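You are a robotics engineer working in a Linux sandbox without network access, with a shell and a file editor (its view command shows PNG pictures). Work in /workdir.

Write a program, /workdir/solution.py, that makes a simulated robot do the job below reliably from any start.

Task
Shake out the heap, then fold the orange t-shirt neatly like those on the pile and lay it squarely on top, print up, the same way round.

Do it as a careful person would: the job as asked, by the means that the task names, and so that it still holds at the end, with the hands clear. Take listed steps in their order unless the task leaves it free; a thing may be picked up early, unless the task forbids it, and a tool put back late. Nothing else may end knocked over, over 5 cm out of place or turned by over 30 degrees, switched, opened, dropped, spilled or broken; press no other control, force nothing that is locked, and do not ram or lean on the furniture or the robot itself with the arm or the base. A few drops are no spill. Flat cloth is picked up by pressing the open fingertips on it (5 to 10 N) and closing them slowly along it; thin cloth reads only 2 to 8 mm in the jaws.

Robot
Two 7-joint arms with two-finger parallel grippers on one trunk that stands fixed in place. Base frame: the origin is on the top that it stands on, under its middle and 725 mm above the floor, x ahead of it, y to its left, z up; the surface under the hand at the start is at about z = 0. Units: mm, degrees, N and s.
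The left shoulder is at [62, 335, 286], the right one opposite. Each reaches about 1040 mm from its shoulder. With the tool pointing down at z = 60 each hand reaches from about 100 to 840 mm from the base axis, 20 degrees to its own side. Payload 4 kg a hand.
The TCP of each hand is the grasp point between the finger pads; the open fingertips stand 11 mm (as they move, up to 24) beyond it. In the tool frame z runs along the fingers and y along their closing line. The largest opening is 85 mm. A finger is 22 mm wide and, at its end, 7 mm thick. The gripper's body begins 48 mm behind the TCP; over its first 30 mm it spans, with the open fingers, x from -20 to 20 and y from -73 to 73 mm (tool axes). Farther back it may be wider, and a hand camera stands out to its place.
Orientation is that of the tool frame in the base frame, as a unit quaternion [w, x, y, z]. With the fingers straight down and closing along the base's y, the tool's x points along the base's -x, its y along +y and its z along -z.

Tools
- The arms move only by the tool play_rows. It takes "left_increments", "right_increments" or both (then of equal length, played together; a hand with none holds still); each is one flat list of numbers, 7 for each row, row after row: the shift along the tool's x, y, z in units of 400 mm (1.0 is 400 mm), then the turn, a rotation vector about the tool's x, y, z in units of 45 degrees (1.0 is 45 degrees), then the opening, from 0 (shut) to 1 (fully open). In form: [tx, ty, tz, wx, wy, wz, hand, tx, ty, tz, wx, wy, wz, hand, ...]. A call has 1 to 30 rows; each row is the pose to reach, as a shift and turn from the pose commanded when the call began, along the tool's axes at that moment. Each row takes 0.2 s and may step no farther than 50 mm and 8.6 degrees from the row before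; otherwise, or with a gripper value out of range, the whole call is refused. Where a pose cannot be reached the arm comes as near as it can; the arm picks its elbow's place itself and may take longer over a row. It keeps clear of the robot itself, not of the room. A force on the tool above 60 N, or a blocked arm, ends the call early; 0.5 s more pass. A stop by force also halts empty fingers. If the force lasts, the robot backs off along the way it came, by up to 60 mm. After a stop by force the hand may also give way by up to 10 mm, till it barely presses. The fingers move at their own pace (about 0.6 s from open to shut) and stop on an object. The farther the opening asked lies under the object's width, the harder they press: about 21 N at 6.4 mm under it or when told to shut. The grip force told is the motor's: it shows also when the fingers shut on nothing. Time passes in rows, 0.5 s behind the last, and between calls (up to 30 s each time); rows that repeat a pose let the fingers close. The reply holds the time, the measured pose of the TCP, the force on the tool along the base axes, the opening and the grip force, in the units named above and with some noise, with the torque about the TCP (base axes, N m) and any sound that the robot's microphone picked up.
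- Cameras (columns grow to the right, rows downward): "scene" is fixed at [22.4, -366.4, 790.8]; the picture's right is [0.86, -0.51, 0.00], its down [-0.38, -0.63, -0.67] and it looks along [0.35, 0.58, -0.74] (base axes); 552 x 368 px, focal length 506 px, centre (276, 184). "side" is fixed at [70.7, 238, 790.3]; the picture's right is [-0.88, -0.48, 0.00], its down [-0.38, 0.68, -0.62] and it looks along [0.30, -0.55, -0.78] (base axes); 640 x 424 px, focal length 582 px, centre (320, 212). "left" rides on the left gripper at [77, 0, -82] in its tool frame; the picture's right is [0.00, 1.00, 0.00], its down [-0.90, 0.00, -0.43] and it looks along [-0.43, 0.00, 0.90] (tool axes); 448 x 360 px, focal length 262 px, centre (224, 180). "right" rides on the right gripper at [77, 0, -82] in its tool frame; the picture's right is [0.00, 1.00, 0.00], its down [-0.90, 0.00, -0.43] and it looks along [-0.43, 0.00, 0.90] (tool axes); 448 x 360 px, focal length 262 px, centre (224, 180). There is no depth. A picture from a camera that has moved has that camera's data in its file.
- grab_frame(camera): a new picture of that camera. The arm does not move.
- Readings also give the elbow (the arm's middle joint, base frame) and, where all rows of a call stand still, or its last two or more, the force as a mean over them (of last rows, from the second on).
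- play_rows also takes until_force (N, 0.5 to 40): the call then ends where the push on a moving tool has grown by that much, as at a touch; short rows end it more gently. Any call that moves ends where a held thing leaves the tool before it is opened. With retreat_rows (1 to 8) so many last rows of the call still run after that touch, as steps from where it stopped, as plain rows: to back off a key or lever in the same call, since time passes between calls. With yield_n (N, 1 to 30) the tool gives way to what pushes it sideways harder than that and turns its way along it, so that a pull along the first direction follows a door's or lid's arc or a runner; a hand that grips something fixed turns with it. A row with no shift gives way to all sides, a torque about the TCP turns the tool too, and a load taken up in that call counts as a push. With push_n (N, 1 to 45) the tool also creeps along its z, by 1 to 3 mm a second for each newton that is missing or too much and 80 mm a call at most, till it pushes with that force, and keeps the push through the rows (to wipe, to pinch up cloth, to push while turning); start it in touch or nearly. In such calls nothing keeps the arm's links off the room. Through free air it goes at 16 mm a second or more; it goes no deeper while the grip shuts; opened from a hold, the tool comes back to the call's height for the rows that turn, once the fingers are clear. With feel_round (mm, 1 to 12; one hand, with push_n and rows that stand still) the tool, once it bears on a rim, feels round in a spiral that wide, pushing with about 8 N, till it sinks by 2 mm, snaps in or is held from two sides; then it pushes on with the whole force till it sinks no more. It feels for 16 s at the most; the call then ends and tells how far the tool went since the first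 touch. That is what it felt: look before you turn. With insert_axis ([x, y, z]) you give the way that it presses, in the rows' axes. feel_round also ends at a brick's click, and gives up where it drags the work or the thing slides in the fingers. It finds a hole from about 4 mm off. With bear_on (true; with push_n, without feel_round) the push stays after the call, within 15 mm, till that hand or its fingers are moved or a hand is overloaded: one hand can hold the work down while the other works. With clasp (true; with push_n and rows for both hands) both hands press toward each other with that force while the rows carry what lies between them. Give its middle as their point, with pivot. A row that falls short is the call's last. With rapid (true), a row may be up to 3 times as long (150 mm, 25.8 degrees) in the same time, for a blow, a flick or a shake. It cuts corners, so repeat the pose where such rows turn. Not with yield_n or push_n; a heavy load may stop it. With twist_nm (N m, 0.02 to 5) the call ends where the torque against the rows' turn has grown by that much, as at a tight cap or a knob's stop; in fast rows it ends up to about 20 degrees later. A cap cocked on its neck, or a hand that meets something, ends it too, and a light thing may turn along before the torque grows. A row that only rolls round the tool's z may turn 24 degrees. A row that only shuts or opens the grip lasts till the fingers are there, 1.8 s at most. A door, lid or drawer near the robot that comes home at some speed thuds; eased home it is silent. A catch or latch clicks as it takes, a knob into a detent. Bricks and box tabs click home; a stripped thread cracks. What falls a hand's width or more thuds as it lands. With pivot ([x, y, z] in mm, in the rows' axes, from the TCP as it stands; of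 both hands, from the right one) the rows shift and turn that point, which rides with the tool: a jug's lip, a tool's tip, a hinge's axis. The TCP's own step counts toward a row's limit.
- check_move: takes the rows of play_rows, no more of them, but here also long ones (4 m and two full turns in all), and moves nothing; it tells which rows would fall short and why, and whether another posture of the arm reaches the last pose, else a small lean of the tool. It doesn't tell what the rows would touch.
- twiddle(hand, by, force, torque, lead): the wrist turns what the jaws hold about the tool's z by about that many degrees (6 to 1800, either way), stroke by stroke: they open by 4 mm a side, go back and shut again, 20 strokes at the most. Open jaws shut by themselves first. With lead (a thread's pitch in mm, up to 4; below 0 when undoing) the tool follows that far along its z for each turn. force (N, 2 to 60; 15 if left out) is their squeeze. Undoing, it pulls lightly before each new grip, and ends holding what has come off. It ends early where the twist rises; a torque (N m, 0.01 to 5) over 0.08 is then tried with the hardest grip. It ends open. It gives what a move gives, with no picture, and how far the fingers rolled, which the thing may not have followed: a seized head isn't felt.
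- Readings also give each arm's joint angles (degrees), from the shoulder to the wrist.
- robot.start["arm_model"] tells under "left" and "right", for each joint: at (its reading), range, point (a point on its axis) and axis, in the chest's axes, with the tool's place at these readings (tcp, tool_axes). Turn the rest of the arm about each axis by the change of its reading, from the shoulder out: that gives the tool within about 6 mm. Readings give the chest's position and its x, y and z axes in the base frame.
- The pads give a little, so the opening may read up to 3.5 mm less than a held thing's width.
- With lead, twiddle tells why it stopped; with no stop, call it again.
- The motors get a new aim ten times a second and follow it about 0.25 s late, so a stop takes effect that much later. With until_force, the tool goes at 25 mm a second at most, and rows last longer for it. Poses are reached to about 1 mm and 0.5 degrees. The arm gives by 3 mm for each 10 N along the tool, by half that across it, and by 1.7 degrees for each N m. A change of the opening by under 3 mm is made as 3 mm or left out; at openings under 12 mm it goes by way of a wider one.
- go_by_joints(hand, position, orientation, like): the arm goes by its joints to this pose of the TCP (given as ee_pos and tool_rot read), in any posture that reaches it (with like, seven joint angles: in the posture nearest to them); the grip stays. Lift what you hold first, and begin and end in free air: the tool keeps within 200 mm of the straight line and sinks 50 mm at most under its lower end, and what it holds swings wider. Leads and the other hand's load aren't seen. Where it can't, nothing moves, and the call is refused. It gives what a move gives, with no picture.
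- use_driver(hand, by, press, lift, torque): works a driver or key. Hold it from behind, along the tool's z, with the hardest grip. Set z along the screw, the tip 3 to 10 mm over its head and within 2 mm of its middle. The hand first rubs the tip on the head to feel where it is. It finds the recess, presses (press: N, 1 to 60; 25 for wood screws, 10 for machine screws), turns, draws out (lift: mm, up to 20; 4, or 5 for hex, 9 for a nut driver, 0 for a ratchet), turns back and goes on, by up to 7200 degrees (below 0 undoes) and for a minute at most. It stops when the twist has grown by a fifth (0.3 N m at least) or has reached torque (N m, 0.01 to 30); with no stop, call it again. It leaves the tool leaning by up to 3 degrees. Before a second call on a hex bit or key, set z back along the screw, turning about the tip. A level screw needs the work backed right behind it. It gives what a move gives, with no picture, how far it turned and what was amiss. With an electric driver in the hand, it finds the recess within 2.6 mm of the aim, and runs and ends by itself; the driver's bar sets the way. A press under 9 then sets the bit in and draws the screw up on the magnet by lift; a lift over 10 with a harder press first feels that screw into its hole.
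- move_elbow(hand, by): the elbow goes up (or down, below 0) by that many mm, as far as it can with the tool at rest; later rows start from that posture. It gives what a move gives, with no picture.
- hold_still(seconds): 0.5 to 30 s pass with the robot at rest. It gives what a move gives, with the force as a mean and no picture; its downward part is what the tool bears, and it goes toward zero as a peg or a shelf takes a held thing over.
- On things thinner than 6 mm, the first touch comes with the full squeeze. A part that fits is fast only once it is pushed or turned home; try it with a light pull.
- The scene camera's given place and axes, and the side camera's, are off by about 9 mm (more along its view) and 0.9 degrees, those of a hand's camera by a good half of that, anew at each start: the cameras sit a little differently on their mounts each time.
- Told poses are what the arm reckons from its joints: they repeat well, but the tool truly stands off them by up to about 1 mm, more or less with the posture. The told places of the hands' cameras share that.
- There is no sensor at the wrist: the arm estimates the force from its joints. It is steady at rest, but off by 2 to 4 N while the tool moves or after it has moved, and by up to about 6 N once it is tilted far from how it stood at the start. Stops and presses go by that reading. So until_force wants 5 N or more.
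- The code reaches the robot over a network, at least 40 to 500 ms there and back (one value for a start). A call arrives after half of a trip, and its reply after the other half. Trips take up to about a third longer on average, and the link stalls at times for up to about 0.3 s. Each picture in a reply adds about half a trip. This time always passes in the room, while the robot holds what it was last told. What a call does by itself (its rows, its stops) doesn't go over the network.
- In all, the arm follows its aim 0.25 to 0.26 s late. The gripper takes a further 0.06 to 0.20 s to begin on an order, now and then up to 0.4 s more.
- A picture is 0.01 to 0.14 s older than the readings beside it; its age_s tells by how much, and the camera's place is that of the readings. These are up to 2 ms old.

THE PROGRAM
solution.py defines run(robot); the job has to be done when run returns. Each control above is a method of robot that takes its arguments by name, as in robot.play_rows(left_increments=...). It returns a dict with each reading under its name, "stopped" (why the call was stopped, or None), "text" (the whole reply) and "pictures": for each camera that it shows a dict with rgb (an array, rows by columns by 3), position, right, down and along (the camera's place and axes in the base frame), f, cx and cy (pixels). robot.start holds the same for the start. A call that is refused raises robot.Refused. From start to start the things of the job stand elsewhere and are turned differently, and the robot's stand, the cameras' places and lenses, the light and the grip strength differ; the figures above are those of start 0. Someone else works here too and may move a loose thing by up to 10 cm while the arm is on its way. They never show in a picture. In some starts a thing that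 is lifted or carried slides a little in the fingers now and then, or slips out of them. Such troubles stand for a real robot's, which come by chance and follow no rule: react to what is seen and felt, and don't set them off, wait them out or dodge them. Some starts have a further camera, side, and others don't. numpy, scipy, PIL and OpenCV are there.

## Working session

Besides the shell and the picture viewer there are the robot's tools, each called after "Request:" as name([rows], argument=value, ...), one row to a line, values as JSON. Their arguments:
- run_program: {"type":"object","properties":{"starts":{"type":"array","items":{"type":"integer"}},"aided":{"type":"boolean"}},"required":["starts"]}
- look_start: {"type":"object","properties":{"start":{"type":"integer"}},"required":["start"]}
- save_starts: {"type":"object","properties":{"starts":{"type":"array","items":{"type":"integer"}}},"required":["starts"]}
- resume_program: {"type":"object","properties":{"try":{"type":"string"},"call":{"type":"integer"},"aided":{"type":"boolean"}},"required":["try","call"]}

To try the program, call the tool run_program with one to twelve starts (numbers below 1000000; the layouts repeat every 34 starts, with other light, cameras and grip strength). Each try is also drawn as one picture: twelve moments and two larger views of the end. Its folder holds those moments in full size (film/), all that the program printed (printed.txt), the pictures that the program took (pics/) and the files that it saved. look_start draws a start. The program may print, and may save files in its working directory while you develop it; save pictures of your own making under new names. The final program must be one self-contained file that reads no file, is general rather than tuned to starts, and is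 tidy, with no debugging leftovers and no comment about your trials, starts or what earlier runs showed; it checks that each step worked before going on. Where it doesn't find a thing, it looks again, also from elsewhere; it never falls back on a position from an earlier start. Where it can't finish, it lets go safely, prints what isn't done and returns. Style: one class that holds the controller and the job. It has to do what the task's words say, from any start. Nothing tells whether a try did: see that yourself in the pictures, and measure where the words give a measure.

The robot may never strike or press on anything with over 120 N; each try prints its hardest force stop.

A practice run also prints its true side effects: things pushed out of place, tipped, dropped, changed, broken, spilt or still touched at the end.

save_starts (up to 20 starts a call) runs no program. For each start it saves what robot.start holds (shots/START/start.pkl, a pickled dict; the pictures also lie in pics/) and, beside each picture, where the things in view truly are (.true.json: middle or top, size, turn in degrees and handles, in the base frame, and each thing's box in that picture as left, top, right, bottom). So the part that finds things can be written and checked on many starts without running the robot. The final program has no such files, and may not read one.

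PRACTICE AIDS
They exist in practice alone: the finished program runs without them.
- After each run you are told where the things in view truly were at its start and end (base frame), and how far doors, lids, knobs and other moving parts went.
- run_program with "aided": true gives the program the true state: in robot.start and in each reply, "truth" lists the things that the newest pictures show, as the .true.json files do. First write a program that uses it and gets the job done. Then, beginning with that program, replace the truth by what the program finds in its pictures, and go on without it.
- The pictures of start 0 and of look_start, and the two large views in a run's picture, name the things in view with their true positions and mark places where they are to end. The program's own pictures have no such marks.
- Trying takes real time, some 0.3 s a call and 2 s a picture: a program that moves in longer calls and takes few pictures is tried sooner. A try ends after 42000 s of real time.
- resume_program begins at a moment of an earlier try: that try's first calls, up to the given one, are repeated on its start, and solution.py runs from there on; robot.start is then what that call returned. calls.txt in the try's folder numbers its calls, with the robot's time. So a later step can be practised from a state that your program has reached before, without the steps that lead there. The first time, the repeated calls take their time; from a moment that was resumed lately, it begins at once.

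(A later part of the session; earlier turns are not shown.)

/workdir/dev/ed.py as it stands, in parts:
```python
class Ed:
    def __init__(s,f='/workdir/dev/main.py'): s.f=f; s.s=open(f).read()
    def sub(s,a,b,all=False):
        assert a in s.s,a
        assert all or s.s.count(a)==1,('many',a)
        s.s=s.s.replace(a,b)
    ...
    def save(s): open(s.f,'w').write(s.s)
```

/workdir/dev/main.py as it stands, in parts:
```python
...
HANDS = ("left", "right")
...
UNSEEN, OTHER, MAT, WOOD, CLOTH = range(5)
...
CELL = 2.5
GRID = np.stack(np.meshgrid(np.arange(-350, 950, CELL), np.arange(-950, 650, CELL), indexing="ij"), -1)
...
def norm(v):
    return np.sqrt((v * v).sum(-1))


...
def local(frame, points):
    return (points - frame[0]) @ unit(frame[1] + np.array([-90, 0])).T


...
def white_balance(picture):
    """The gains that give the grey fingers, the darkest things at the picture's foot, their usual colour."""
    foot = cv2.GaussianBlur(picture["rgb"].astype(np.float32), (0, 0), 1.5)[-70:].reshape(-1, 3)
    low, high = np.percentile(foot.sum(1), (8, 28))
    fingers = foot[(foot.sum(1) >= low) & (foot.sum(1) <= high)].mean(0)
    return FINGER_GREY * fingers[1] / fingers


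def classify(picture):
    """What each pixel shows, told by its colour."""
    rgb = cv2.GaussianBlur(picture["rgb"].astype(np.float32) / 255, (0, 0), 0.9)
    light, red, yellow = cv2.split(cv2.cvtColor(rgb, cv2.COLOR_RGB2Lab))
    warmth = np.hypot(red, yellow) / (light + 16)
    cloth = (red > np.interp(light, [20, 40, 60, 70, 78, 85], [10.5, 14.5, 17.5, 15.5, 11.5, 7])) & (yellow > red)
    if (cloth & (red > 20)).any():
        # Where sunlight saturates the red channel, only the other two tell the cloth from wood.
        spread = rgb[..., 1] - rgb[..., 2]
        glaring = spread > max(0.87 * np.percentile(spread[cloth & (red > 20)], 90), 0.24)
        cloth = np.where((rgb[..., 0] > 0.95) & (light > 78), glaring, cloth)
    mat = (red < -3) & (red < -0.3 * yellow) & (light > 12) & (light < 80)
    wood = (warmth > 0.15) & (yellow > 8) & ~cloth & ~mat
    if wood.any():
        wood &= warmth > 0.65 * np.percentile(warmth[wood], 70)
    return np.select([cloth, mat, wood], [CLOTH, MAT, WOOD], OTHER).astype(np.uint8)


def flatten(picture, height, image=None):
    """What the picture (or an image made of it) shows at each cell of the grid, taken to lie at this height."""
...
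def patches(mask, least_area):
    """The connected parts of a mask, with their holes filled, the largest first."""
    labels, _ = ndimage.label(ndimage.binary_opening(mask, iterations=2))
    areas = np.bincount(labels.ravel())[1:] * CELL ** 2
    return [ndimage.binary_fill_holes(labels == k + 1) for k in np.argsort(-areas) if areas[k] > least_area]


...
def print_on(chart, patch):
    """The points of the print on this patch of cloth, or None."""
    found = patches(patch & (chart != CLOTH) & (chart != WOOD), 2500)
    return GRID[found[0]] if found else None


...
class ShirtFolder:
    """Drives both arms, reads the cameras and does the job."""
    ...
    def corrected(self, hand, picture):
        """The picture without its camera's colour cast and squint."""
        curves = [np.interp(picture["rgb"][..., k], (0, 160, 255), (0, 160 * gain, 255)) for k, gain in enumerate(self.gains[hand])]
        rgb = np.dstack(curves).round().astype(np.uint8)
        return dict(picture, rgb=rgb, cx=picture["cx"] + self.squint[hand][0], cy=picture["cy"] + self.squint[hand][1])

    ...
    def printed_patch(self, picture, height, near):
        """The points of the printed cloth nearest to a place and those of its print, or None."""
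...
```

```bash
cd /workdir; cat > dev/pdata.py <<'E'
import sys,glob,json,os,cv2,numpy as np,re,pickle
sys.path.insert(0,'/workdir/dev')
import main as M
def load(f):
    p=json.load(open(f.replace('.png','.json'))); p['rgb']=cv2.imread(f)[...,::-1].copy()
    for k in ('position','right','down','along'): p[k]=np.array(p[k])
    return p
def truth(lay):
    T={}
    for f in glob.glob(f'/workdir/shots/{lay}/pics/*.true.json'):
        for t in json.load(open(f))['things']:
            if t['name'].startswith('folded'): T['top' if t['centre'][2]>28 else 'low']=t
            if t['name']=='shirt board': T['board']=t
    return T
if __name__=='__main__':
    D=[]; TT={l:truth(l) for l in range(34)}
    for l,T in TT.items():
        if len(T)==3:
            b=T['board']; fr=(np.array(b['centre'][:2]),b['yaw']+90)
            print(l,[ (np.round(M.local(fr,np.array(T[k]['centre'][:2]))).tolist(),T[k]['yaw']-b['yaw']) for k in ('top','low')],end='; ')
    for d in sorted(glob.glob('/workdir/runs/0*_start*')):
        b,st=re.findall(r'(\d+)_start(\d+)',d)[0]; st=int(st); T=TT[st%34]
        if int(b)<8 or 'top' not in T or not os.path.exists(d+'/pics/000_left.json'): continue
        fs=[f for f in sorted(glob.glob(d+'/pics/*_left.png')+glob.glob(d+'/pics/*_right.png')) if not os.path.basename(f).startswith('000')]
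        got=0
        for f in fs[4:-1]:
            p=json.load(open(f.replace('.png','.json'))); r=np.r_[T['top']['centre'][:2],48]-p['position']; w=r@p['along']
            u,v=r@p['right']/w*p['f'],r@p['down']/w*p['f']
            if abs(u)<35 and -70<v<10 and p['position'][2]<560 and np.hypot(*r[:2])<90 and got<2:
                h=f.split('_')[-1][:-4]; D.append(dict(f=f,st=st,gain=M.white_balance(load(f'{d}/pics/000_{h}.png')),T=T)); got+=1
    pickle.dump(D,open('/tmp/pdata.pkl','wb')); print(len(D),len({x['st'] for x in D}))
E
python3 dev/pdata.py
```

```text
0 [([4.0, -6.0], 1.0), ([-2.0, -0.0], -1.0)]; 1 [([5.0, -6.0], 1.0), ([-2.0, -0.0], -1.0)]; 2 [([5.0, -5.0], 1.0), ([-2.0, 1.0], -2.0)]; 4 [([5.0, -5.0], 1.0), ([-2.0, 0.0], -2.0)]; 5 [([4.0, -5.0], 1.0), ([-2.0, 1.0], -2.0)]; 7 [([5.0, -5.0], 1.0), ([-2.0, 0.0], -2.0)]; 8 [([5.0, -5.0], 1.0), ([-1.0, 0.0], -2.0)]; 9 [([4.0, -5.0], 2.0), ([-2.0, 1.0], -1.0)]; 10 [([5.0, -5.0], 1.0), ([-1.0, 0.0], -1.0)]; 11 [([4.0, -5.0], 1.0), ([-2.0, 0.0], -1.0)]; 12 [([6.0, -5.0], 2.0), ([-1.0, 0.0], -1.0)]; 14 [([4.0, -6.0], 1.0), ([-1.0, 0.0], -1.0)]; 15 [([5.0, -6.0], 1.0), ([-1.0, -1.0], -1.0)]; 16 [([4.0, -5.0], 1.0), ([-1.0, 0.0], -2.0)]; 17 [([4.0, -5.0], 1.0), ([-1.0, 1.0], -1.0)]; 18 [([5.0, -5.0], 1.0), ([-1.0, 1.0], -2.0)]; 19 [([5.0, -5.0], 1.0), ([-2.0, 0.0], -2.0)]; 20 [([4.0, -5.0], 1.0), ([-1.0, 0.0], -2.0)]; 22 [([5.0, -5.0], 1.0), ([-1.0, 1.0], -1.0)]; 24 [([4.0, -6.0], 1.0), ([-1.0, 0.0], -2.0)]; 25 [([5.0, -6.0], 1.0), ([-1.0, 1.0], -1.0)]; 26 [([5.0, -5.0], 1.0), ([-1.0, 0.0], -2.0)]; 27 [([4.0, -6.0], 1.0), ([-2.0, 0.0], -1.0)]; 28 [([5.0, -5.0], 1.0), ([-1.0, 0.0], -1.0)]; 29 [([5.0, -5.0], 1.0), ([-2.0, 1.0], -1.0)]; 30 [([5.0, -5.0], 1.0), ([-1.0, 0.0], -2.0)]; 31 [([5.0, -5.0], 1.0), ([-1.0, 0.0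], -1.0)]; 32 [([5.0, -5.0], 1.0), ([-1.0, 0.0], -1.0)]; 33 [([5.0, -5.0], 1.0), ([-1.0, -0.0], -1.0)]; 83 47
```

```bash
cd /workdir; cat > dev/ptest.py <<'E'
import sys,pickle,cv2,numpy as np
sys.path.insert(0,'/workdir/dev')
import main as M
from main import *
from pdata import load
D=pickle.load(open('/tmp/pdata.pkl','rb'))
def pic(x):
    job=M.ShirtFolder.__new__(M.ShirtFolder); job.squint={'left':np.zeros(2)}; job.gains={'left':x['gain']}
    return job,job.corrected('left',load(x['f']))
def hull(mask):
    return cv2.fillConvexPoly(np.zeros(mask.shape,np.uint8),cv2.convexHull(np.argwhere(mask)[:,::-1].astype(np.int32)),1)>0
def old(job,p,near): return job.printed_patch(p,48,near)
def plain(job,p,near):
    chart=flatten(p,48)
    found=[(h,print_on(chart,h)) for h in map(hull,patches(ndimage.binary_closing(chart==CLOTH,iterations=2),12000))]
    found=[f for f in found if f[1] is not None]
    if not found: return None
    h,pr=min(found,key=lambda i:norm(i[1].mean(0)-near)); return GRID[h],pr
def sat(job,p,near,k=0.5):
    chart=flatten(p,48)
    found=[(h,print_on(chart,h)) for h in map(hull,patches(ndimage.binary_closing(chart==CLOTH,iterations=2),12000))]
    found=[f for f in found if f[1] is not None]
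    if not found: return None
    h,pr=min(found,key=lambda i:norm(i[1].mean(0)-near))
    depth=flatten(p,48,cv2.cvtColor(cv2.GaussianBlur(p['rgb'],(0,0),0.9),cv2.COLOR_RGB2HSV)[...,1])
    around=ndimage.binary_dilation(h,iterations=8)
    limit=k*np.median(depth[h&(chart==CLOTH)])+(1-k)*np.median(depth[around&(chart==WOOD)&~h])
    deep=ndimage.binary_opening(around&(depth>limit)&(chart>=WOOD)&ndimage.binary_dilation(h,iterations=4),iterations=2)
    return GRID[hull(deep)],pr
if __name__=='__main__':
  for name in sys.argv[1:]:
    R=[]
    for x in D:
        job,p=pic(x); t=x['T']['top']; fr=(np.array(t['centre'][:2]),t['yaw']+90)
        r=eval(name)(job,p,fr[0])
        if r is None: print(name,x['f'][14:],'NONE'); continue
        c,size,a=cv2.minAreaRect(r[0].astype('f4')); e=np.r_[local(fr,np.array(c)),(a-t['yaw']+45)%90-45,np.sort(size),100*len(r[0])*CELL**2/np.prod(size)]
        R.append((e,x['f'][14:]))
    E=np.array([r[0] for r in R]); m=np.median(E,0); print(name,np.round(m,1),np.round(E.std(0),1))
    for e,f in R:
        if (np.abs(e-m)>[9,9,3,8,9,8]).any(): print('   ',f,np.round(e,1))
E
python3 dev/ptest.py old plain sat
```

```text
old 008_start9/pics/015_right.png NONE
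old 008_start9/pics/020_right.png NONE
old 009_start9/pics/154_right.png NONE
old 019_start174/pics/025_right.png NONE
old 019_start202/pics/020_right.png NONE
old 019_start202/pics/026_right.png NONE
old [-1.900e+00  1.000e-01  3.000e-01  1.745e+02  2.111e+02  9.240e+01] [4.1 4.7 0.8 2.9 5.2 8.3]
    009_start3/pics/132_right.png [ -3.2   6.6  -1.2 175.6 203.7  84.1]
    009_start4/pics/174_right.png [ -5.7  -2.   -1.  174.  206.2  82.8]
    012_start33/pics/155_right.png [  8.    8.4  -0.9 176.3 217.4  92.6]
    013_start13/pics/145_right.png [ 10.7   4.9   1.  172.5 212.5  85.6]
    013_start13/pics/165_right.png [ 1.050e+01  2.600e+00 -2.000e-01  1.724e+02  2.054e+02  8.500e+01]
    015_start2/pics/138_right.png [ -3.2  14.7   1.4 181.1 220.5  93.1]
    015_start2/pics/162_right.png [ -3.6  14.4   1.4 182.  220.5  93.4]
    016_start136/pics/166_right.png [ -2.8  -9.5   0.3 174.9 211.8  93.3]
    016_start137/pics/150_right.png [-7.900e+00  1.000e-01  6.000e-01  1.750e+02  2.063e+02  8.350e+01]
    016_start141/pics/021_right.png [  3.2   0.6   2.  172.5 215.   64.7]
    016_start158/pics/152_right.png [ 2.700e+00 -2.000e+00  2.000e-01  1.743e+02  2.133e+02  6.530e+01]
    016_start168/pics/019_right.png [  1.5 -10.    1.1 176.8 213.9  93.8]
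    019_start171/pics/016_right.png [ -1.3   0.5   1.1 173.3 212.2  61.5]
    019_start171/pics/149_right.png [ -3.2   1.7  -0.6 174.1 207.2  81.4]
    019_start173/pics/016_right.png [ -5.5  11.4  -1.1 173.7 203.7  84.1]
    019_start174/pics/019_right.png [ -4.5  11.2   0.9 170.  186.5  60.7]
    019_start182/pics/018_right.png [ -1.6  -2.2  -1.3 174.5 201.3  62.1]
    019_start182/pics/169_right.png [ -3.7  -0.7  -1.7 174.  201.8  62. ]
    019_start183/pics/016_right.png [ -3.3  -0.5  -0.6 169.1 200.5  84.6]
    019_start183/pics/166_right.png [  3.4   0.3  -0.9 167.8 199.6  85.4]
    019_start185/pics/020_right.png [ -8.6   0.3  -0.6 171.6 201.6  84.5]
plain [ -2.1  -0.9   0.8 177.9 214.7  95.1] [4.4 4.5 1.  4.5 4.8 1.2]
    008_start9/pics/015_right.png [8.000e+00 2.000e-01 2.600e+00 1.834e+02 2.292e+02 9.120e+01]
    008_start9/pics/020_right.png [ -2.1  -2.4  -1.4 198.8 230.4  93.7]
    009_start14/pics/139_right.png [-7.500e+00 -5.400e+00  1.000e-01  1.905e+02  2.215e+02  9.330e+01]
    009_start9/pics/154_right.png [  8.1  -0.3   2.6 183.4 228.1  91.9]
    012_start33/pics/155_right.png [  3.   10.3  -2.2 187.6 221.6  92.2]
    013_start13/pics/145_right.png [  9.4   4.9   1.  175.  212.5  95.9]
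    013_start13/pics/165_right.png [  9.5   1.2   1.  175.  210.   96.5]
    013_start30/pics/168_right.png [ -8.5  -4.2  -0.6 187.8 216.9  94.5]
    015_start2/pics/138_right.png [ -4.8  14.1   0.8 186.  223.2  95.4]
    015_start2/pics/162_right.png [ -4.2  13.9   1.4 186.  223.4  95.3]
    016_start168/pics/019_right.png [  1.  -10.7   1.2 180.5 216.4  95.3]
    019_start172/pics/019_right.png [ -7.1   3.9  -3.  178.5 212.1  95.6]
    019_start173/pics/016_right.png [-5.400e+00  1.090e+01 -2.000e-01  1.766e+02  2.079e+02  9.550e+01]
    019_start183/pics/016_right.png [ -3.   -1.6   1.  170.  205.   97.4]
    019_start183/pics/166_right.png [  4.5  -1.4   1.  170.  205.   97.7]
sat [ -1.5  -0.3   0.9 178.4 215.   94.9] [4.5 4.3 1.1 3.2 4.2 1.3]
    008_start9/pics/015_right.png [  9.1   2.    2.6 181.1 225.8  91. ]
    008_start9/pics/020_right.png [  8.2   1.3   1.2 181.6 225.8  92.5]
    009_start9/pics/154_right.png [  9.1   2.5   2.6 181.1 224.7  91.5]
    012_start33/pics/155_right.png [  8.3   8.2  -0.  180.5 218.2  94.6]
    013_start13/pics/145_right.png [  9.4   3.7   1.  175.  215.   96.1]
    013_start13/pics/165_right.png [ 10.7   1.2   1.  177.5 215.   94.9]
    015_start2/pics/138_right.png [ -3.8  13.9   1.1 184.8 223.3  95.4]
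    015_start2/pics/162_right.png [ -3.7  13.8   1.1 186.7 223.6  94.9]
    016_start136/pics/166_right.png [ -2.5  -9.4   0.7 179.3 216.9  94.7]
    016_start143/pics/146_right.png [ -1.1   3.6  -3.  182.5 220.   95. ]
    016_start168/pics/019_right.png [  1.  -10.1   0.4 180.1 216.7  95.2]
    019_start171/pics/016_right.png [-3.000e-01  2.000e-01  4.000e+00  1.775e+02  2.175e+02  9.330e+01]
    019_start172/pics/189_right.png [ -6.2   3.   -3.  176.8 213.9  95.5]
    019_start183/pics/016_right.png [ -3.   -0.3   1.  170.  207.5  97.3]
    019_start183/pics/166_right.png [  4.5  -1.4   1.  170.  210.   96.3]
```

```bash
cd /workdir; tail -22 runs/019_start195/log.txt | cut -c1-260; RES=1.3 SKIP=-2 N=3 W=420 python3 dev/stages.py /tmp/a.jpg 019 195 172 182; for s in 170 172 182 185 195; do grep -h "pinch\|nip_deeper" runs/019_start$s/log.txt | tail -3 | cut -c1-200; echo; done
```

```text
[4192 253.6] swing ('left', True, 1)
[4197 255.5] swing ('right', True, 3)
[4201 255.5] see_shirt #28 c72 area 75 print False 
[4201 255.5] fold_side True
[4201 255.5] align [[[276, 170], 261.4], 438]
[4203 255.5] route (['l', 'r', 'r'], 22)
[4242 266.7] swing ('right', True, 4)
[4258 270.4] swing ('left', True, 1)
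[4262 271.4] swing ('right', True, 4)
[4419 276.7] pinch (True, 'want', 0, [(3.1, 27), (4.7, 27)], {'l': ([350, 160], 'l-6p7', 10), 'r': ([203, 183], 'l-6p3', 24)}, 80)
[4670 289.8] swing ('left', True, 10)
[4677 291.5] swing ('right', True, 2)
[4679 291.5] see_shirt #32 c86 area 39 print False 
[4697 296.9] swing ('left', True, 2)
[4702 298.7] swing ('right', True, 0)
[4709 300.8] study_pile ([[314, -460], 66], [187, 226], 45, 'T', False)
[4717 300.8] plan_carry (10, [(0, (12, 12), 0), (0, (12, 12), 0), (0, (12, 12), 1), (0, (12, 12), 7)], 'size', [187, 226])
[4717 300.8] route (['l', 'l', 'r'], 22)
[4773 323.9] swing ('right', True, 0)
[4928 330.8] pinch (True, 'want', 7, [(3.9, 33), (6.8, 28)], {'l': ([139, -242], 'l-8p21', 27), 'r': ([285, -261], 'l-10p30', 28)}, 97)
[5500 346.4] swing ('right', True, 0)
[5501 346.4] end  None
[4720 282.0] pinch (True, 'want', 7, [(2.0, 26), (2.0, 28)], {'l': ([3, 103], 'l-2p3', 13), 'r': ([57, -211], 'l-1p25', 29)}, 70)
[5078 314.8] pinch (True, 'want', 0, [(2.5, 27), (5.3, 27)], {'r': ([201, 216], 'l-6p1', 31), 'l': ([65, 151], 'l-5p25', 17)}, 81)
[5600 368.4] pinch (True, 'want', 3, [(4.8, 31), (4.5, 29)], {'l': ([274, -232], 'l-8p4', 26), 'r': ([406, -155], 'l-10p13', 25)}, 98)

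[4459 315.2] pinch (True, 'want', 0, [(2.2, 26), (1.5, 28)], {'l': ([14, 110], 'l-3p5', 15), 'r': ([89, -189], 'l-3p24', 30)}, 93)
[4775 348.4] pinch (True, 'want', 0, [(1.9, 27), (5.9, 28)], {'r': ([200, 244], 'l-4p3', 30), 'l': ([72, 168], 'l-5p29', 24)}, 107)
[5210 393.2] pinch (True, 'want', 0, [(4.4, 28), (4.1, 30)], {'l': ([280, -195], 'l-10p1', 25), 'r': ([419, -128], 'l-10p8', 24)}, 123)

[4664 287.5] pinch (True, 'want', 0, [(4.3, 27), (2.7, 27)], {'l': ([391, 209], 'l-3p11', 30), 'r': ([112, 70], 'l-3p9', 29)}, 77)
[5005 319.4] pinch (True, 'want', 0, [(3.5, 27), (1.9, 26)], {'r': ([570, 48], 'l-6p14', 6), 'l': ([475, 158], 'l-5p1', 25)}, 88)
[5544 379.8] pinch (True, 'want', 0, [(7.3, 31), (2.4, 29)], {'l': ([155, -119], 'l-10p5', 41), 'r': ([243, -234], 'l-10p30', 39)}, 110)

[4137 275.6] pinch (True, 'want', 0, [(2.5, 26), (4.0, 27)], {'l': ([383, 149], 'l-3p0', 30), 'r': ([139, -23], 'l-3p13', 29)}, 74)
[4615 320.5] pinch (True, 'want', 10, [(3.2, 28), (2.5, 27)], {'l': ([570, 24], 'l-6p10', 5), 'r': ([461, 121], 'l-6p18', 33)}, 87)
[5072 374.9] pinch (True, 'want', 2, [(3.6, 28), (4.8, 31)], {'l': ([195, -216], 'l-9p25', 39), 'r': ([312, -304], 'l-10p7', 24)}, 104)

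[3887 241.2] pinch (True, 'want', 0, [(2.3, 27), (2.3, 27)], {'l': ([116, 171], 'l-3p18', 32), 'r': ([-15, -114], 'l-3p4', 14)}, 67)
[4419 276.7] pinch (True, 'want', 0, [(3.1, 27), (4.7, 27)], {'l': ([350, 160], 'l-6p7', 10), 'r': ([203, 183], 'l-6p3', 24)}, 80)
[4928 330.8] pinch (True, 'want', 7, [(3.9, 33), (6.8, 28)], {'l': ([139, -242], 'l-8p21', 27), 'r': ([285, -261], 'l-10p30', 28)}, 97)
```

View /tmp/a.jpg

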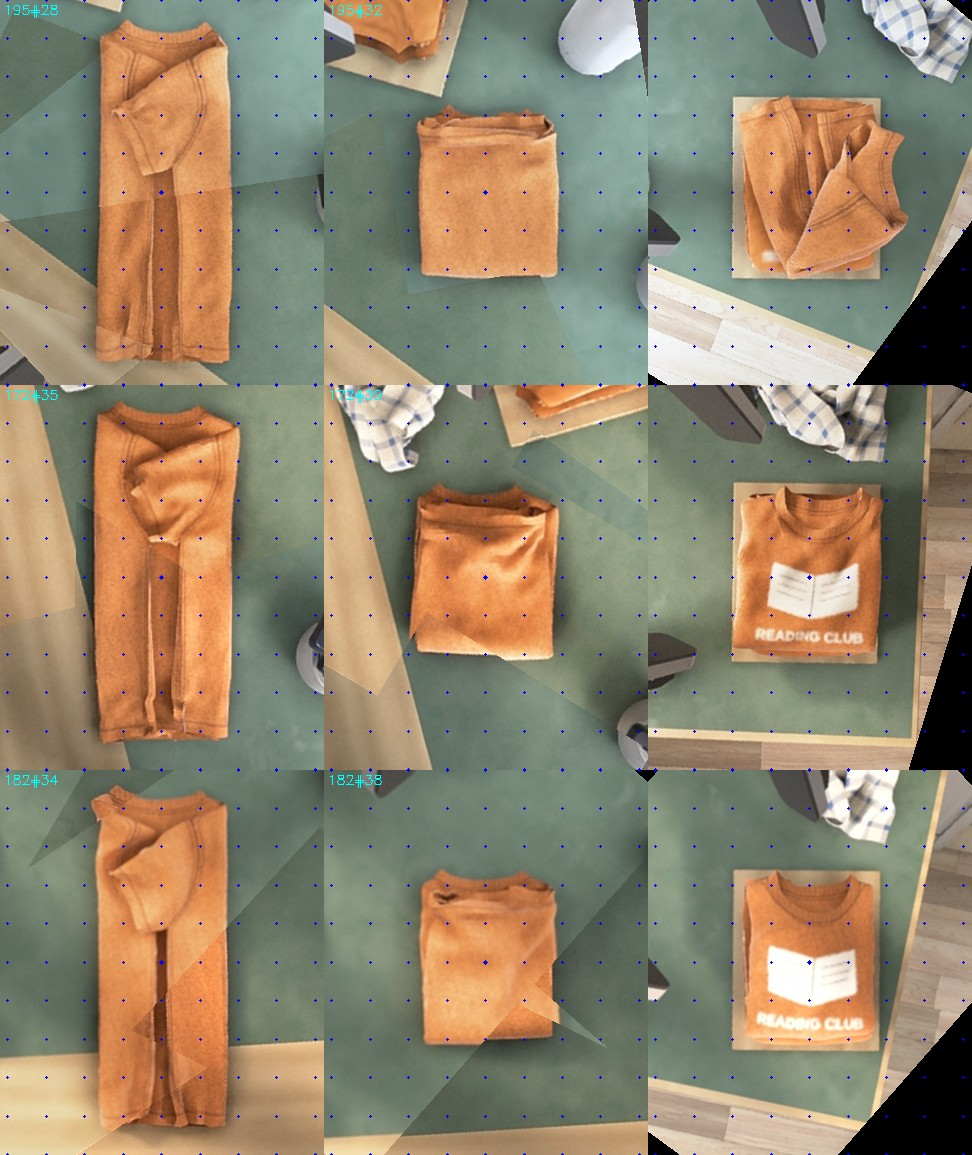

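```bash
cd /workdir; python3 - <<'E'
import pickle,numpy as np,sys
sys.path.insert(0,'dev')
from main import *
for st,k in ((195,97),(182,110),(170,98),(172,123),(185,104)):
    C=pickle.load(open(f'runs/019_start{st}/calls.pkl','rb')); print(st)
    for name,a,r in C[k-2:k+3]:
        s=''
        for h in HANDS:
            R=Rotation.from_quat(np.roll(r[h+'_tool_rot'],-1)).as_matrix(); p=np.array(r[h+'_ee_pos'])
            s+=f" | {h[0]} {np.round(p+24*R[:,2])} w{r[h+'_grip_width']} F{r[h+'_wrist_force']}"
        print(' ',name,'push' if 'push_n' in a else '',r['time'],s,r['stopped'])
E
ls runs/019_start195/pics | tail -8; ls runs/019_start195/film
```

```text
195
  play_rows  328.0  | l [ 140. -231.   15.] w48.1 F[-0.3, -0.3, -1.1] | r [ 287. -249.   14.] w48.4 F[1.0, 1.3, 0.5] None
  play_rows push 330.8  | l [ 140. -209.   11.] w3.9 F[-0.8, -1.5, 7.6] | r [ 285. -224.    8.] w6.8 F[0.1, -1.3, 7.4] None
  play_rows  337.5  | l [ 206. -519.  205.] w3.9 F[0.9, 0.3, -2.2] | r [ 345. -582.  214.] w5.2 F[-0.3, 0.1, -0.9] None
  play_rows  339.9  | l [ 280. -351.   64.] w3.9 F[1.0, -0.9, -1.7] | r [ 419. -416.   63.] w5.2 F[-0.5, 0.0, 2.3] None
  play_rows  341.6  | l [ 284. -333.  169.] w26.0 F[-0.1, -0.2, -1.6] | r [ 433. -402.  168.] w26.0 F[2.2, 0.8, 0.0] None
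182
  play_rows  376.7  | l [ 163. -112.   15.] w48.9 F[1.1, -1.8, -0.4] | r [ 252. -227.   15.] w48.3 F[1.0, -0.1, 1.9] None
  play_rows push 379.8  | l [182. -98.   7.] w7.3 F[-3.0, -1.2, 6.9] | r [ 268. -206.    9.] w2.4 F[0.4, -3.6, 8.5] None
  play_rows  387.5  | l [ 336. -524.  211.] w6.5 F[0.8, -2.5, 0.2] | r [ 459. -609.  218.] w2.4 F[-0.7, 1.6, 0.5] None
  play_rows  390.4  | l [ 438. -371.   65.] w6.5 F[-0.5, -4.3, 1.2] | r [ 567. -448.   64.] w2.4 F[-1.4, 2.0, 1.0] None
  play_rows  393.3  | l [ 446. -346.  166.] w26.5 F[-1.1, -2.0, 0.8] | r [ 585. -429.  164.] w26.5 F[1.4, -0.5, 1.3] None
170
  play_rows  365.4  | l [ 269. -221.   14.] w47.9 F[0.7, 1.2, -0.5] | r [ 402. -145.   15.] w48.4 F[0.5, 0.7, 0.6] None
  play_rows push 368.4  | l [ 258. -202.    7.] w4.8 F[1.4, -0.8, 8.2] | r [ 388. -125.    6.] w4.5 F[2.4, -1.9, 6.8] None
  play_rows  375.3  | l [ 204. -505.  228.] w4.5 F[3.3, 0.1, -2.7] | r [ 345. -582.  231.] w4.5 F[-0.1, 3.4, -0.8] None
  play_rows  378.3  | l [ 319. -303.   63.] w4.5 F[2.7, 0.1, -1.2] | r [ 455. -382.   65.] w4.5 F[-0.6, 1.4, 1.1] None
  play_rows  381.1  | l [ 327. -288.  170.] w26.3 F[0.1, 2.0, -1.0] | r [ 469. -372.  171.] w26.3 F[-0.5, 0.8, -0.7] None
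172
  play_rows  390.4  | l [ 274. -185.   14.] w48.5 F[0.4, -1.3, 0.0] | r [ 414. -118.   15.] w48.5 F[0.7, 0.4, 0.4] None
  play_rows push 393.2  | l [ 262. -164.    4.] w4.4 F[1.4, -1.5, 7.6] | r [400. -96.   6.] w4.1 F[2.4, -0.2, 6.4] None
  play_rows  399.9  | l [ 190. -455.  249.] w3.7 F[0.1, 0.3, -0.2] | r [ 304. -565.  251.] w3.3 F[1.2, 0.5, -1.2] None
  play_rows  402.6  | l [ 335. -299.   63.] w3.7 F[-0.7, -0.9, 1.3] | r [ 460. -398.   63.] w3.3 F[0.0, -0.3, -0.4] None
  play_rows  404.6  | l [ 346. -286.  169.] w26.3 F[-0.4, -0.2, 0.6] | r [ 475. -391.  170.] w26.3 F[1.9, 1.2, 0.4] None
185
  play_rows  371.8  | l [ 201. -209.   14.] w44.1 F[-0.9, 0.5, -1.2] | r [ 318. -297.   15.] w44.8 F[-0.9, -0.9, 2.7] None
  play_rows push 374.9  | l [ 220. -198.    6.] w3.6 F[-1.8, -2.0, 7.8] | r [ 332. -279.    8.] w4.8 F[-2.2, -2.0, 4.2] None
  play_rows  381.9  | l [ 129. -571.  257.] w2.9 F[2.7, 0.0, -1.4] | r [ 190. -710.  264.] w4.4 F[-1.4, 0.8, -0.7] None
  play_rows  385.9  | l [ 221. -524.   64.] w3.2 F[0.7, -1.2, -1.4] | r [ 268. -669.   65.] w4.4 F[-1.9, -0.4, 1.3] None
  play_rows  387.8  | l [ 232. -501.  165.] w26.0 F[1.1, -0.1, -2.6] | r [ 283. -664.  172.] w26.4 F[-3.2, -1.0, -2.2] None
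150_right.json
150_right.png
157_left.json
157_left.png
158_right.json
158_right.png
167_right.json
167_right.png
00_0s.png
01_20s.png
02_31s.png
03_78s.png
04_104s.png
05_121s.png
06_153s.png
07_178s.png
08_215s.png
09_256s.png
10_287s.png
11_347s.png
```

View /workdir/runs/019_start195/film.png

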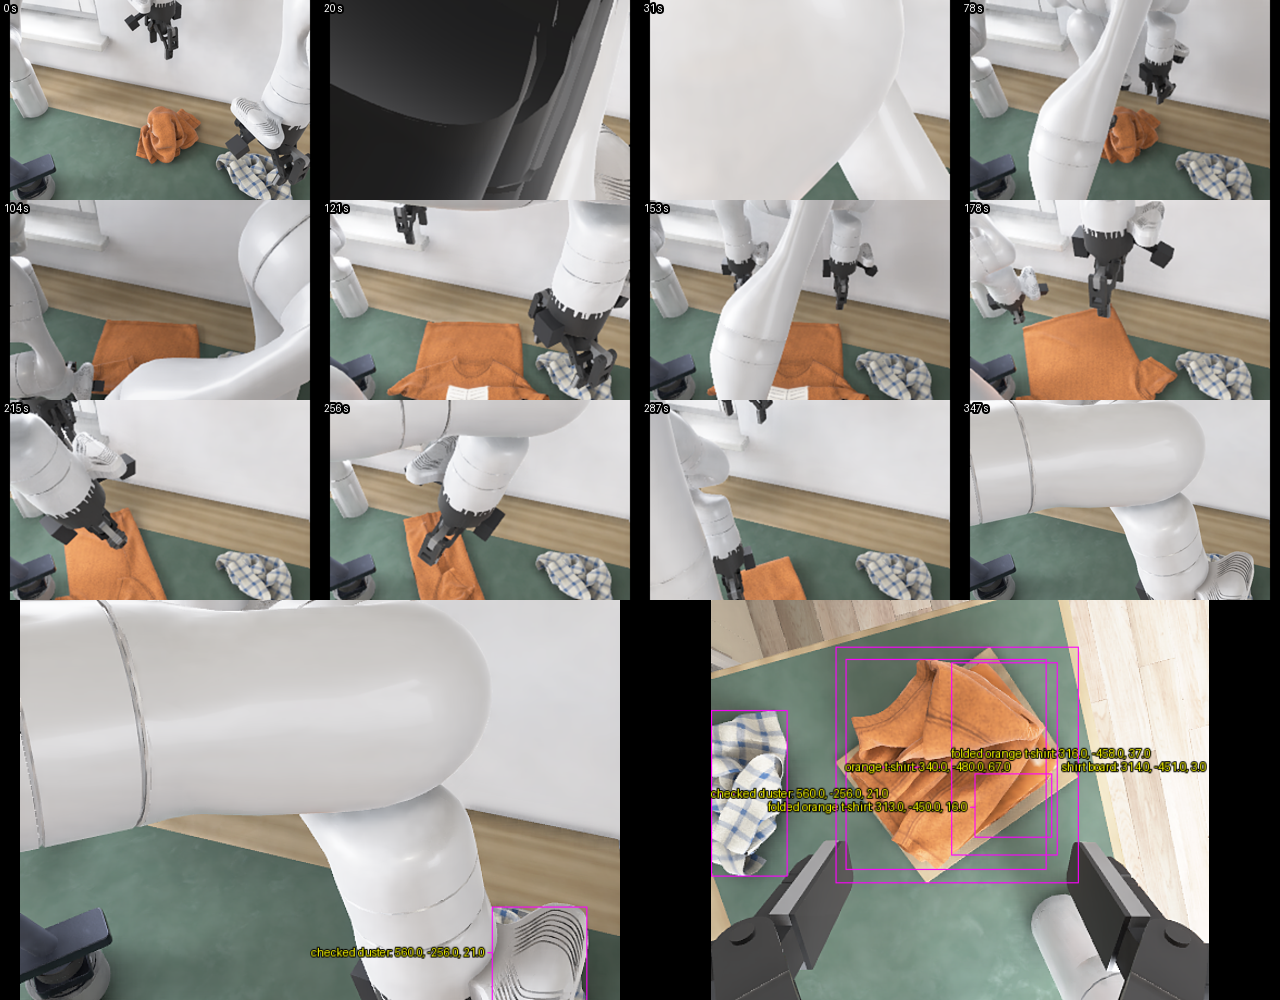

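```bash
cd /workdir; grep -v "swing\|route" runs/019_start181/log.txt | cut -c1-200 | head -60; RES=2.4 SKIP=0 N=5 W=700 python3 dev/stages.py /tmp/a.jpg 019 181
```

```text
[   0   0.0] 181 {'CARRYING': array([[ 0.0e+00, -2.0e+01, -3.0e+01, -3.0e+00, -8.0e+01, -7.0e+01,
        -5.5e+01, -4.5e+01],
       [ 1.0e+00,  2.0e+01,  3.0e+01,  2.0e+00,  8.0e+01,  7.0e+01,
         5.5e+01,  5.5e+01],
       [ 5.0e-01,  0.0e+00,  0.0e+00,  0.0e+00,  0.0e+00,  1.0e+01,
         0.0e+00,  4.2e+01],
       [ 0.0e+00,  1.5e-01,  1.0e-01,  5.0e-01,  1.5e-02,  1.5e-02,
         5.0e-02,  1.0e-01]]), 'HEM_SHORT': 38, 'DEEPER': 12}
[ 118  29.2] study_pile ([[361, -454], 72], [187, 227], 45, 'T', False)
[ 151  39.8] play ["stopped in row 19 (right hand): the force on the tool changed by as much as was asked; the commanded pose now lies on the row's line, as far along as "]
[ 157  41.1] feel_pile (44, 0)
[ 157  41.1] survey ('wall', 534, 45)
[ 164  41.1] try_holds [(0, (12, 12), 0), (180, (12, 12), 14)]
[ 451  41.1] choose_place ([287, -104], 268, 'room', -13, [0, 0, 2, 0, 7], 'n', 0)
[ 576  76.9] see_shirt #8 c16 area 29 print False 
[ 577  76.9] choose_place ([370, -15], 240, 'room', 45, [0, 0], 'n', 0)
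[ 618  85.1] edge_is_there left NO
[ 627  87.5] pinch (False, 'want', 0, None, {'l': ([313, -32], 'l-3p0', 17), 'r': ([553, 21], 'l0p0', 19)}, 20)
[ 648  93.9] see_shirt #11 c23 area 28 print False 
[ 648  93.9] choose_place ([370, -15], 240, 'room', 45, [0, 0], 'n', 0)
[1127 114.9] pinch (True, 'want', 0, [(4.4, 28), (7.0, 26)], {'l': ([308, -30], 'l-1p0', 17), 'r': ([560, 21], 'l0p0', 21)}, 29)
[1868 126.2] shake ([4.4, 4.1], 'span', 418)
[2482 142.0] calibrate ('left', [6.1, -2.1])
[2559 156.4] calibrate ('right', [0.9, 3.2])
[2569 158.8] see_shirt #19 c41 area 91 print False 
[2569 158.8] find_hem [[[423, 94], 240], 162]
[2569 158.8] align [[[437, 88], 229.4], 308]
[2737 174.1] pinch (True, 'want', 0, [(3.3, 26), (3.0, 26)], {'r': ([542, 21], 'l-3p0', 22), 'l': ([301, 163], 'l-3p0', 20)}, 47)
[3508 197.1] see_shirt #23 c53 area 157 print False 
[3509 197.1] find_hem [[[365, -271], 116], 162]
[3509 197.1] align [[[357, -268], 114.0], 513]
[3509 197.1] lies_flat False
[3526 197.1] choose_place ([400, 0], 225, 'room', 32, [0, 0], 'n', 0)
[3888 233.2] pinch (True, 'want', 0, [(4.1, 27), (3.3, 28)], {'l': ([57, -187], 'l11p3', 23), 'r': ([454, 133], 'l20p1', 15)}, 59)
[4341 242.9] shake ([3.7, 3.0], 'span', 419)
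[4619 254.6] see_shirt #25 c66 area 90 print False 
[4619 254.6] find_hem [[[432, 82], 236], 169]
[4619 254.6] align [[[422, 86], 244.8], 342]
[4746 270.1] pinch (True, 'want', 0, [(1.9, 26), (3.0, 26)], {'r': ([553, -2], 'l-3p1', 20), 'l': ([280, 120], 'l-3p1', 18)}, 71)
[5209 294.2] see_shirt #29 c78 area 186 print True 
[5209 294.2] find_hem None
[5210 294.2] choose_place ([370, -15], 240, 'room', 45, [0, 0], 'n', 0)
[5413 321.4] deepen 
[5529 324.4] play ['right hand out of reach, approached as far as the arm can: row 5 (row 5: joint 4 at its end (1 is at the shoulder); short by 5.0 mm and 6.0 degrees)']
[5731 329.8] play ['right hand out of reach, approached as far as the arm can: row 10 (row 10: joint 4 at its end (1 is at the shoulder); short by 0.0 mm and 0.0 degrees)']
[5731 329.8] nip_deeper (['right'], True, [3.7, 0.0])
[5826 332.6] pinch (False, 'want', 0, [(3.7, 26), (0.0, 36)], {'l': ([450, 145], 'l0p0', 17), 'r': ([167, -507], 'l-0p0', 18)}, 87)
[5858 344.0] see_shirt #31 c90 area 176 print True 
[5858 344.0] find_hem None
[6009 344.0] choose_place ([350, 8], 210, 'room', 45, [16, 0], 'n', 0)
[6200 391.3] deepen 
[6200 391.3] deepen 
[6222 394.5] play ['right hand out of reach, approached as far as the arm can: row 3 (row 3: joint 4 at its end (1 is at the shoulder); short by 2.0 mm and 7.0 degrees)']
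[6234 396.8] play ['right hand out of reach, approached as far as the arm can: row 3 (row 3: joint 4 at its end (1 is at the shoulder); short by 0.0 mm and 0.0 degrees)']
[6234 396.8] nip_deeper (['left', 'right'], True, [35.9, 35.9])
[6234 396.8] pinch (True, 'want', 9, [(35.9, 44), (35.9, 40)], {'l': ([113, 178], 'l-0p0', 21), 'r': ([80, -263], 'l-0p2', 9)}, 98)
[6288 406.1] shake ([0.0, 0.0], 'span', 409)
[6365 413.6] lay LOST
[6394 426.5] see_shirt #33 c108 area 147 print True 
[6394 426.5] find_hem [[[299, 158], 270], 162]
```

View /tmp/a.jpg

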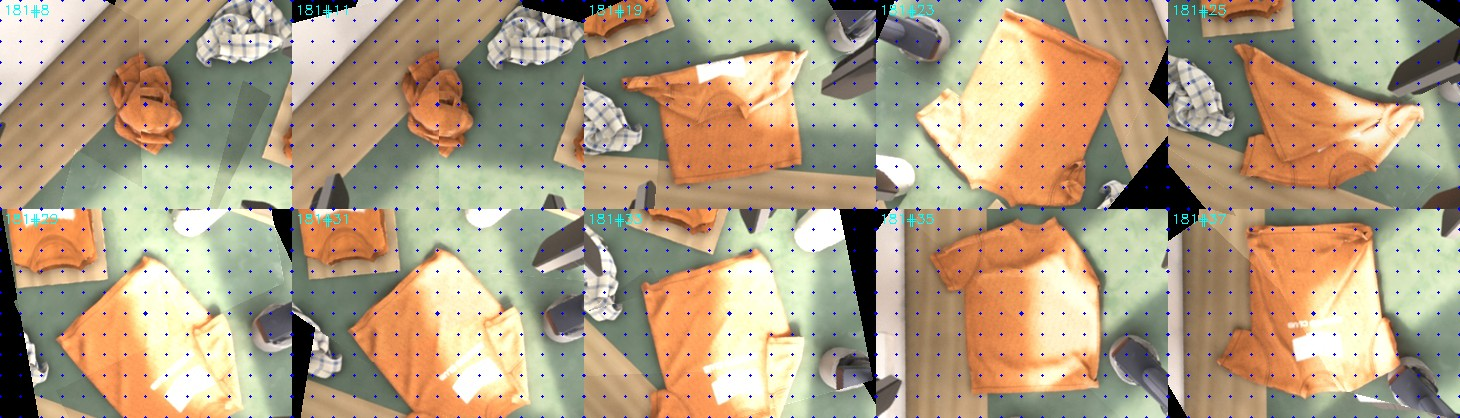

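```bash
cd /workdir; cat > dev/clv.py <<'E'
# clv.py out batch:start:k ... : the k-th hand picture (from 1) and its classes
import sys,glob,json,os,cv2,numpy as np
sys.path.insert(0,'/workdir/dev')
import main as M
from pdata import load
def get(a):
    b,st,k=a.split(':'); d=f'/workdir/runs/{b}_start{st}'
    job=M.ShirtFolder.__new__(M.ShirtFolder); job.squint={h:np.zeros(2) for h in M.HANDS}
    job.gains={h:M.white_balance(load(f'{d}/pics/000_{h}.png')) for h in M.HANDS}
    fs=[f for f in sorted(glob.glob(d+'/pics/*_left.png')+glob.glob(d+'/pics/*_right.png')) if not os.path.basename(f).startswith('000')]
    f=fs[int(k)-1]; return job.corrected(f.split('_')[-1][:-4],load(f))
pal=np.array([(0,0,0),(128,128,128),(0,120,0),(200,200,120),(255,100,0)],np.uint8)
if __name__=='__main__':
    ims=[np.vstack([p['rgb'],pal[M.classify(p)]]) for p in map(get,sys.argv[2:])]
    cv2.imwrite(sys.argv[1],np.hstack(ims)[...,::-1],[cv2.IMWRITE_JPEG_QUALITY,90])
E
python3 dev/clv.py /tmp/a.jpg 019:181:22 019:181:23 019:181:28 019:181:2
```

```text
(no output)
```

View /tmp/a.jpg

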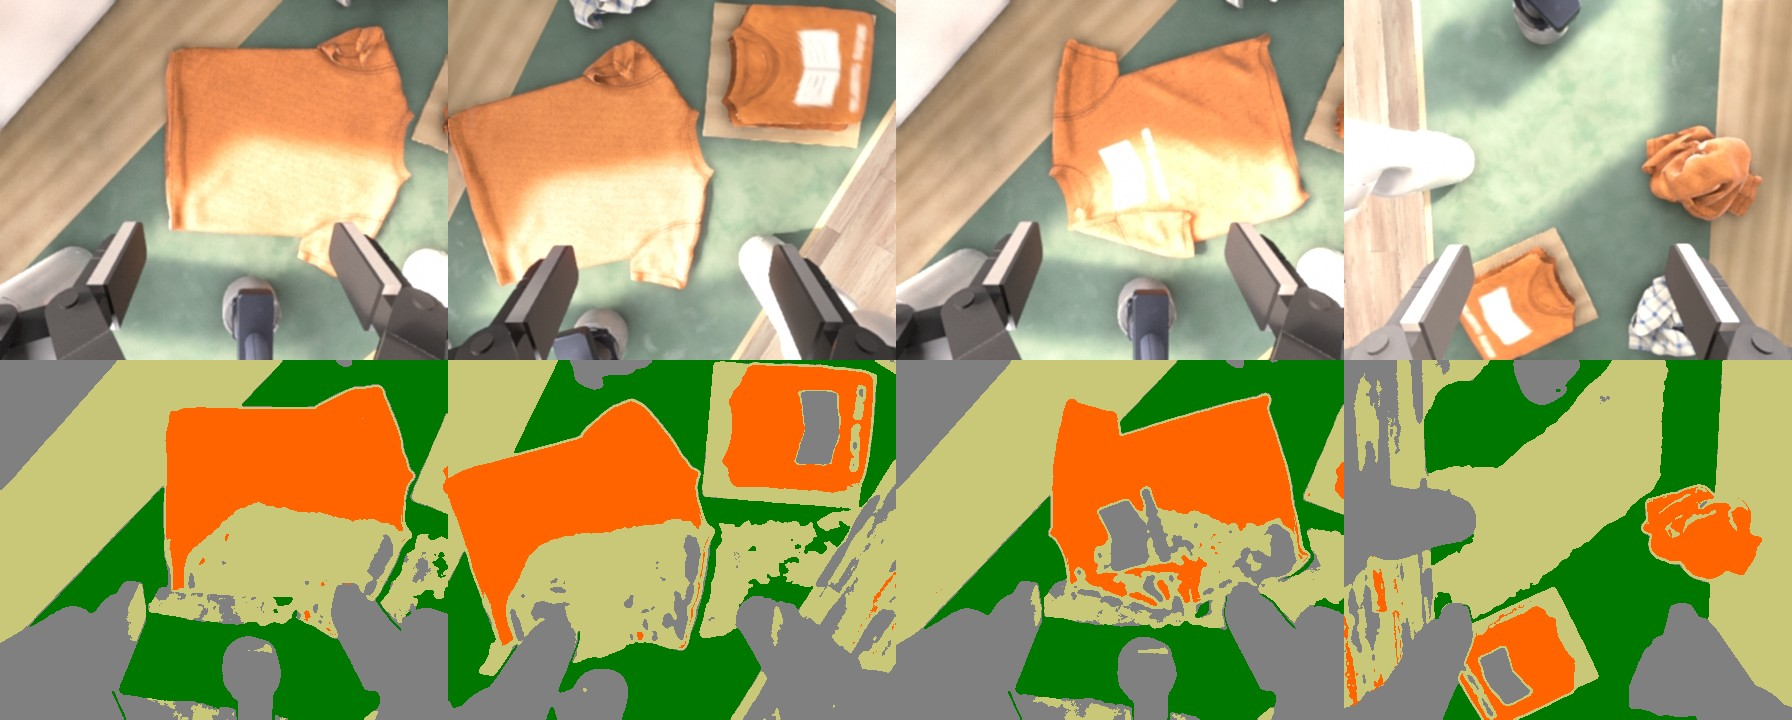

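```bash
cd /workdir; python3 - <<'E'
import sys,glob,os,cv2,numpy as np,re
sys.path.insert(0,'dev')
from clv import get
def show(a,pts):
    p=get(a); b=cv2.GaussianBlur(p['rgb'].astype('f4')/255,(0,0),1.5); L=cv2.cvtColor(b,cv2.COLOR_RGB2Lab)
    for n,(u,v) in pts.items(): print(a,n,np.round(b[v,u]*255),np.round(L[v,u]))
show('019:181:22',dict(cl=(280,190),cl2=(380,195),cl3=(220,222),mat=(220,245),mat2=(430,185),arm=(430,265),fing=(130,235),wall=(30,30),wood=(100,110)))
show('019:181:28',dict(cl=(360,185),cl2=(300,180),pr=(230,170),mat=(220,262),mat2=(425,210)))
show('019:181:2',dict(mat=(220,60),mat2=(200,150),arm=(80,160),floor=(40,60)))
# how sunny is each run
R=[]
for d in sorted(glob.glob('runs/0*_start*')):
    b,st=re.findall(r'(\d+)_start(\d+)',d)[0]
    fs=[f for f in sorted(glob.glob(d+'/pics/*_left.png')+glob.glob(d+'/pics/*_right.png')) if not os.path.basename(f).startswith('000')]
    if int(b)<8 or len(fs)<12: continue
    best=(0,0)
    for k,f in list(enumerate(fs))[6::2]:
        im=cv2.imread(f)[:220].astype(int); s=((im[...,2]>250)&(im[...,1]>200)&(im[...,1]-im[...,0]>35)).mean(); best=max(best,(s,k+1))
    R.append((round(best[0],3),f'{b}:{st}:{best[1]}'))
print(sorted(R)[::-1][:14])
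E
```

```text
019:181:22 cl [254. 248. 197.] [97. -6. 25.]
019:181:22 cl2 [255. 255. 228.] [99. -4. 13.]
019:181:22 cl3 [254. 244. 191.] [96. -5. 27.]
019:181:22 mat [216. 229. 196.] [ 89. -10.  15.]
019:181:22 mat2 [196. 212. 178.] [ 83. -11.  15.]
019:181:22 arm [255. 255. 255.] [100.   0.   0.]
019:181:22 fing [132. 120. 115.] [51.  4.  4.]
019:181:22 wall [251. 232. 223.] [93.  5.  7.]
019:181:22 wood [174. 148. 118.] [63.  6. 20.]
019:181:28 cl [254. 254. 199.] [98. -9. 26.]
019:181:28 cl2 [254. 252. 194.] [98. -8. 28.]
019:181:28 pr [255. 255. 255.] [100.   0.   0.]
019:181:28 mat [210. 226. 193.] [ 88. -11.  14.]
019:181:28 mat2 [225. 237. 201.] [ 92. -10.  16.]
019:181:2 mat [214. 230. 194.] [ 89. -12.  16.]
019:181:2 mat2 [222. 239. 200.] [ 92. -12.  17.]
019:181:2 arm [255. 255. 255.] [100.   0.   0.]
019:181:2 floor [239. 219. 196.] [88.  3. 13.]
[(np.float64(0.433), '015:33:15'), (np.float64(0.401), '013:33:15'), (np.float64(0.377), '009:32:23'), (np.float64(0.256), '019:182:21'), (np.float64(0.252), '009:9:11'), (np.float64(0.241), '016:141:35'), (np.float64(0.175), '012:33:19'), (np.float64(0.163), '016:158:25'), (np.float64(0.148), '019:181:31'), (np.float64(0.138), '013:13:23'), (np.float64(0.131), '012:8:13'), (np.float64(0.097), '012:10:45'), (np.float64(0.093), '019:171:13'), (np.float64(0.091), '009:4:25')]
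```

```bash
cd /workdir; cat dev/ed.py; python3 - <<'E'
import sys; sys.path.insert(0,'dev')
from ed import Ed
e=Ed('dev/main.py')
e.sub("""    mat = (red < -3) & (red < -0.3 * yellow) & (light > 12) & (light < 80)
    wood = (warmth > 0.15) & (yellow > 8) & ~cloth & ~mat
    if wood.any():
        wood &= warmth > 0.65 * np.percentile(warmth[wood], 70)
    return np.select([cloth, mat, wood], [CLOTH, MAT, WOOD], OTHER).astype(np.uint8)""",
"""    mat = (red < -3) & (red < -0.3 * yellow) & (light > 12) & ((light < 80) | (rgb[..., 1] > rgb[..., 0] + 0.012) & (red < -6))
    wood = (warmth > 0.15) & (yellow > 8) & ~cloth & ~mat
    if wood.any():
        wood &= warmth > 0.65 * np.percentile(warmth[wood], 70)
    wood |= (rgb[..., 1] > 0.95) & (yellow > 8)
    return np.select([cloth, mat, wood], [CLOTH, MAT, WOOD], OTHER).astype(np.uint8)""")
e.save()
E
python3 dev/clv.py /tmp/a.jpg 019:181:22 019:181:28 019:181:2 015:33:15;python3 dev/clv.py /tmp/b.jpg 009:32:23 019:182:21 009:9:11 016:141:35; python3 -c "
import cv2,numpy as np
cv2.imwrite('/tmp/a.jpg',cv2.resize(np.vstack([cv2.imread('/tmp/a.jpg'),cv2.imread('/tmp/b.jpg')]),None,fx=.7,fy=.7,interpolation=cv2.INTER_AREA))"
```

```text
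class Ed:
    def __init__(s,f='/workdir/dev/main.py'): s.f=f; s.s=open(f).read()
    def sub(s,a,b,all=False):
        assert a in s.s,a
        assert all or s.s.count(a)==1,('many',a)
        s.s=s.s.replace(a,b)
    def block(s,start,end,new):
        i=s.s.index(start); j=s.s.index(end,i); s.s=s.s[:i]+new+s.s[j:]
    def save(s): open(s.f,'w').write(s.s)
```

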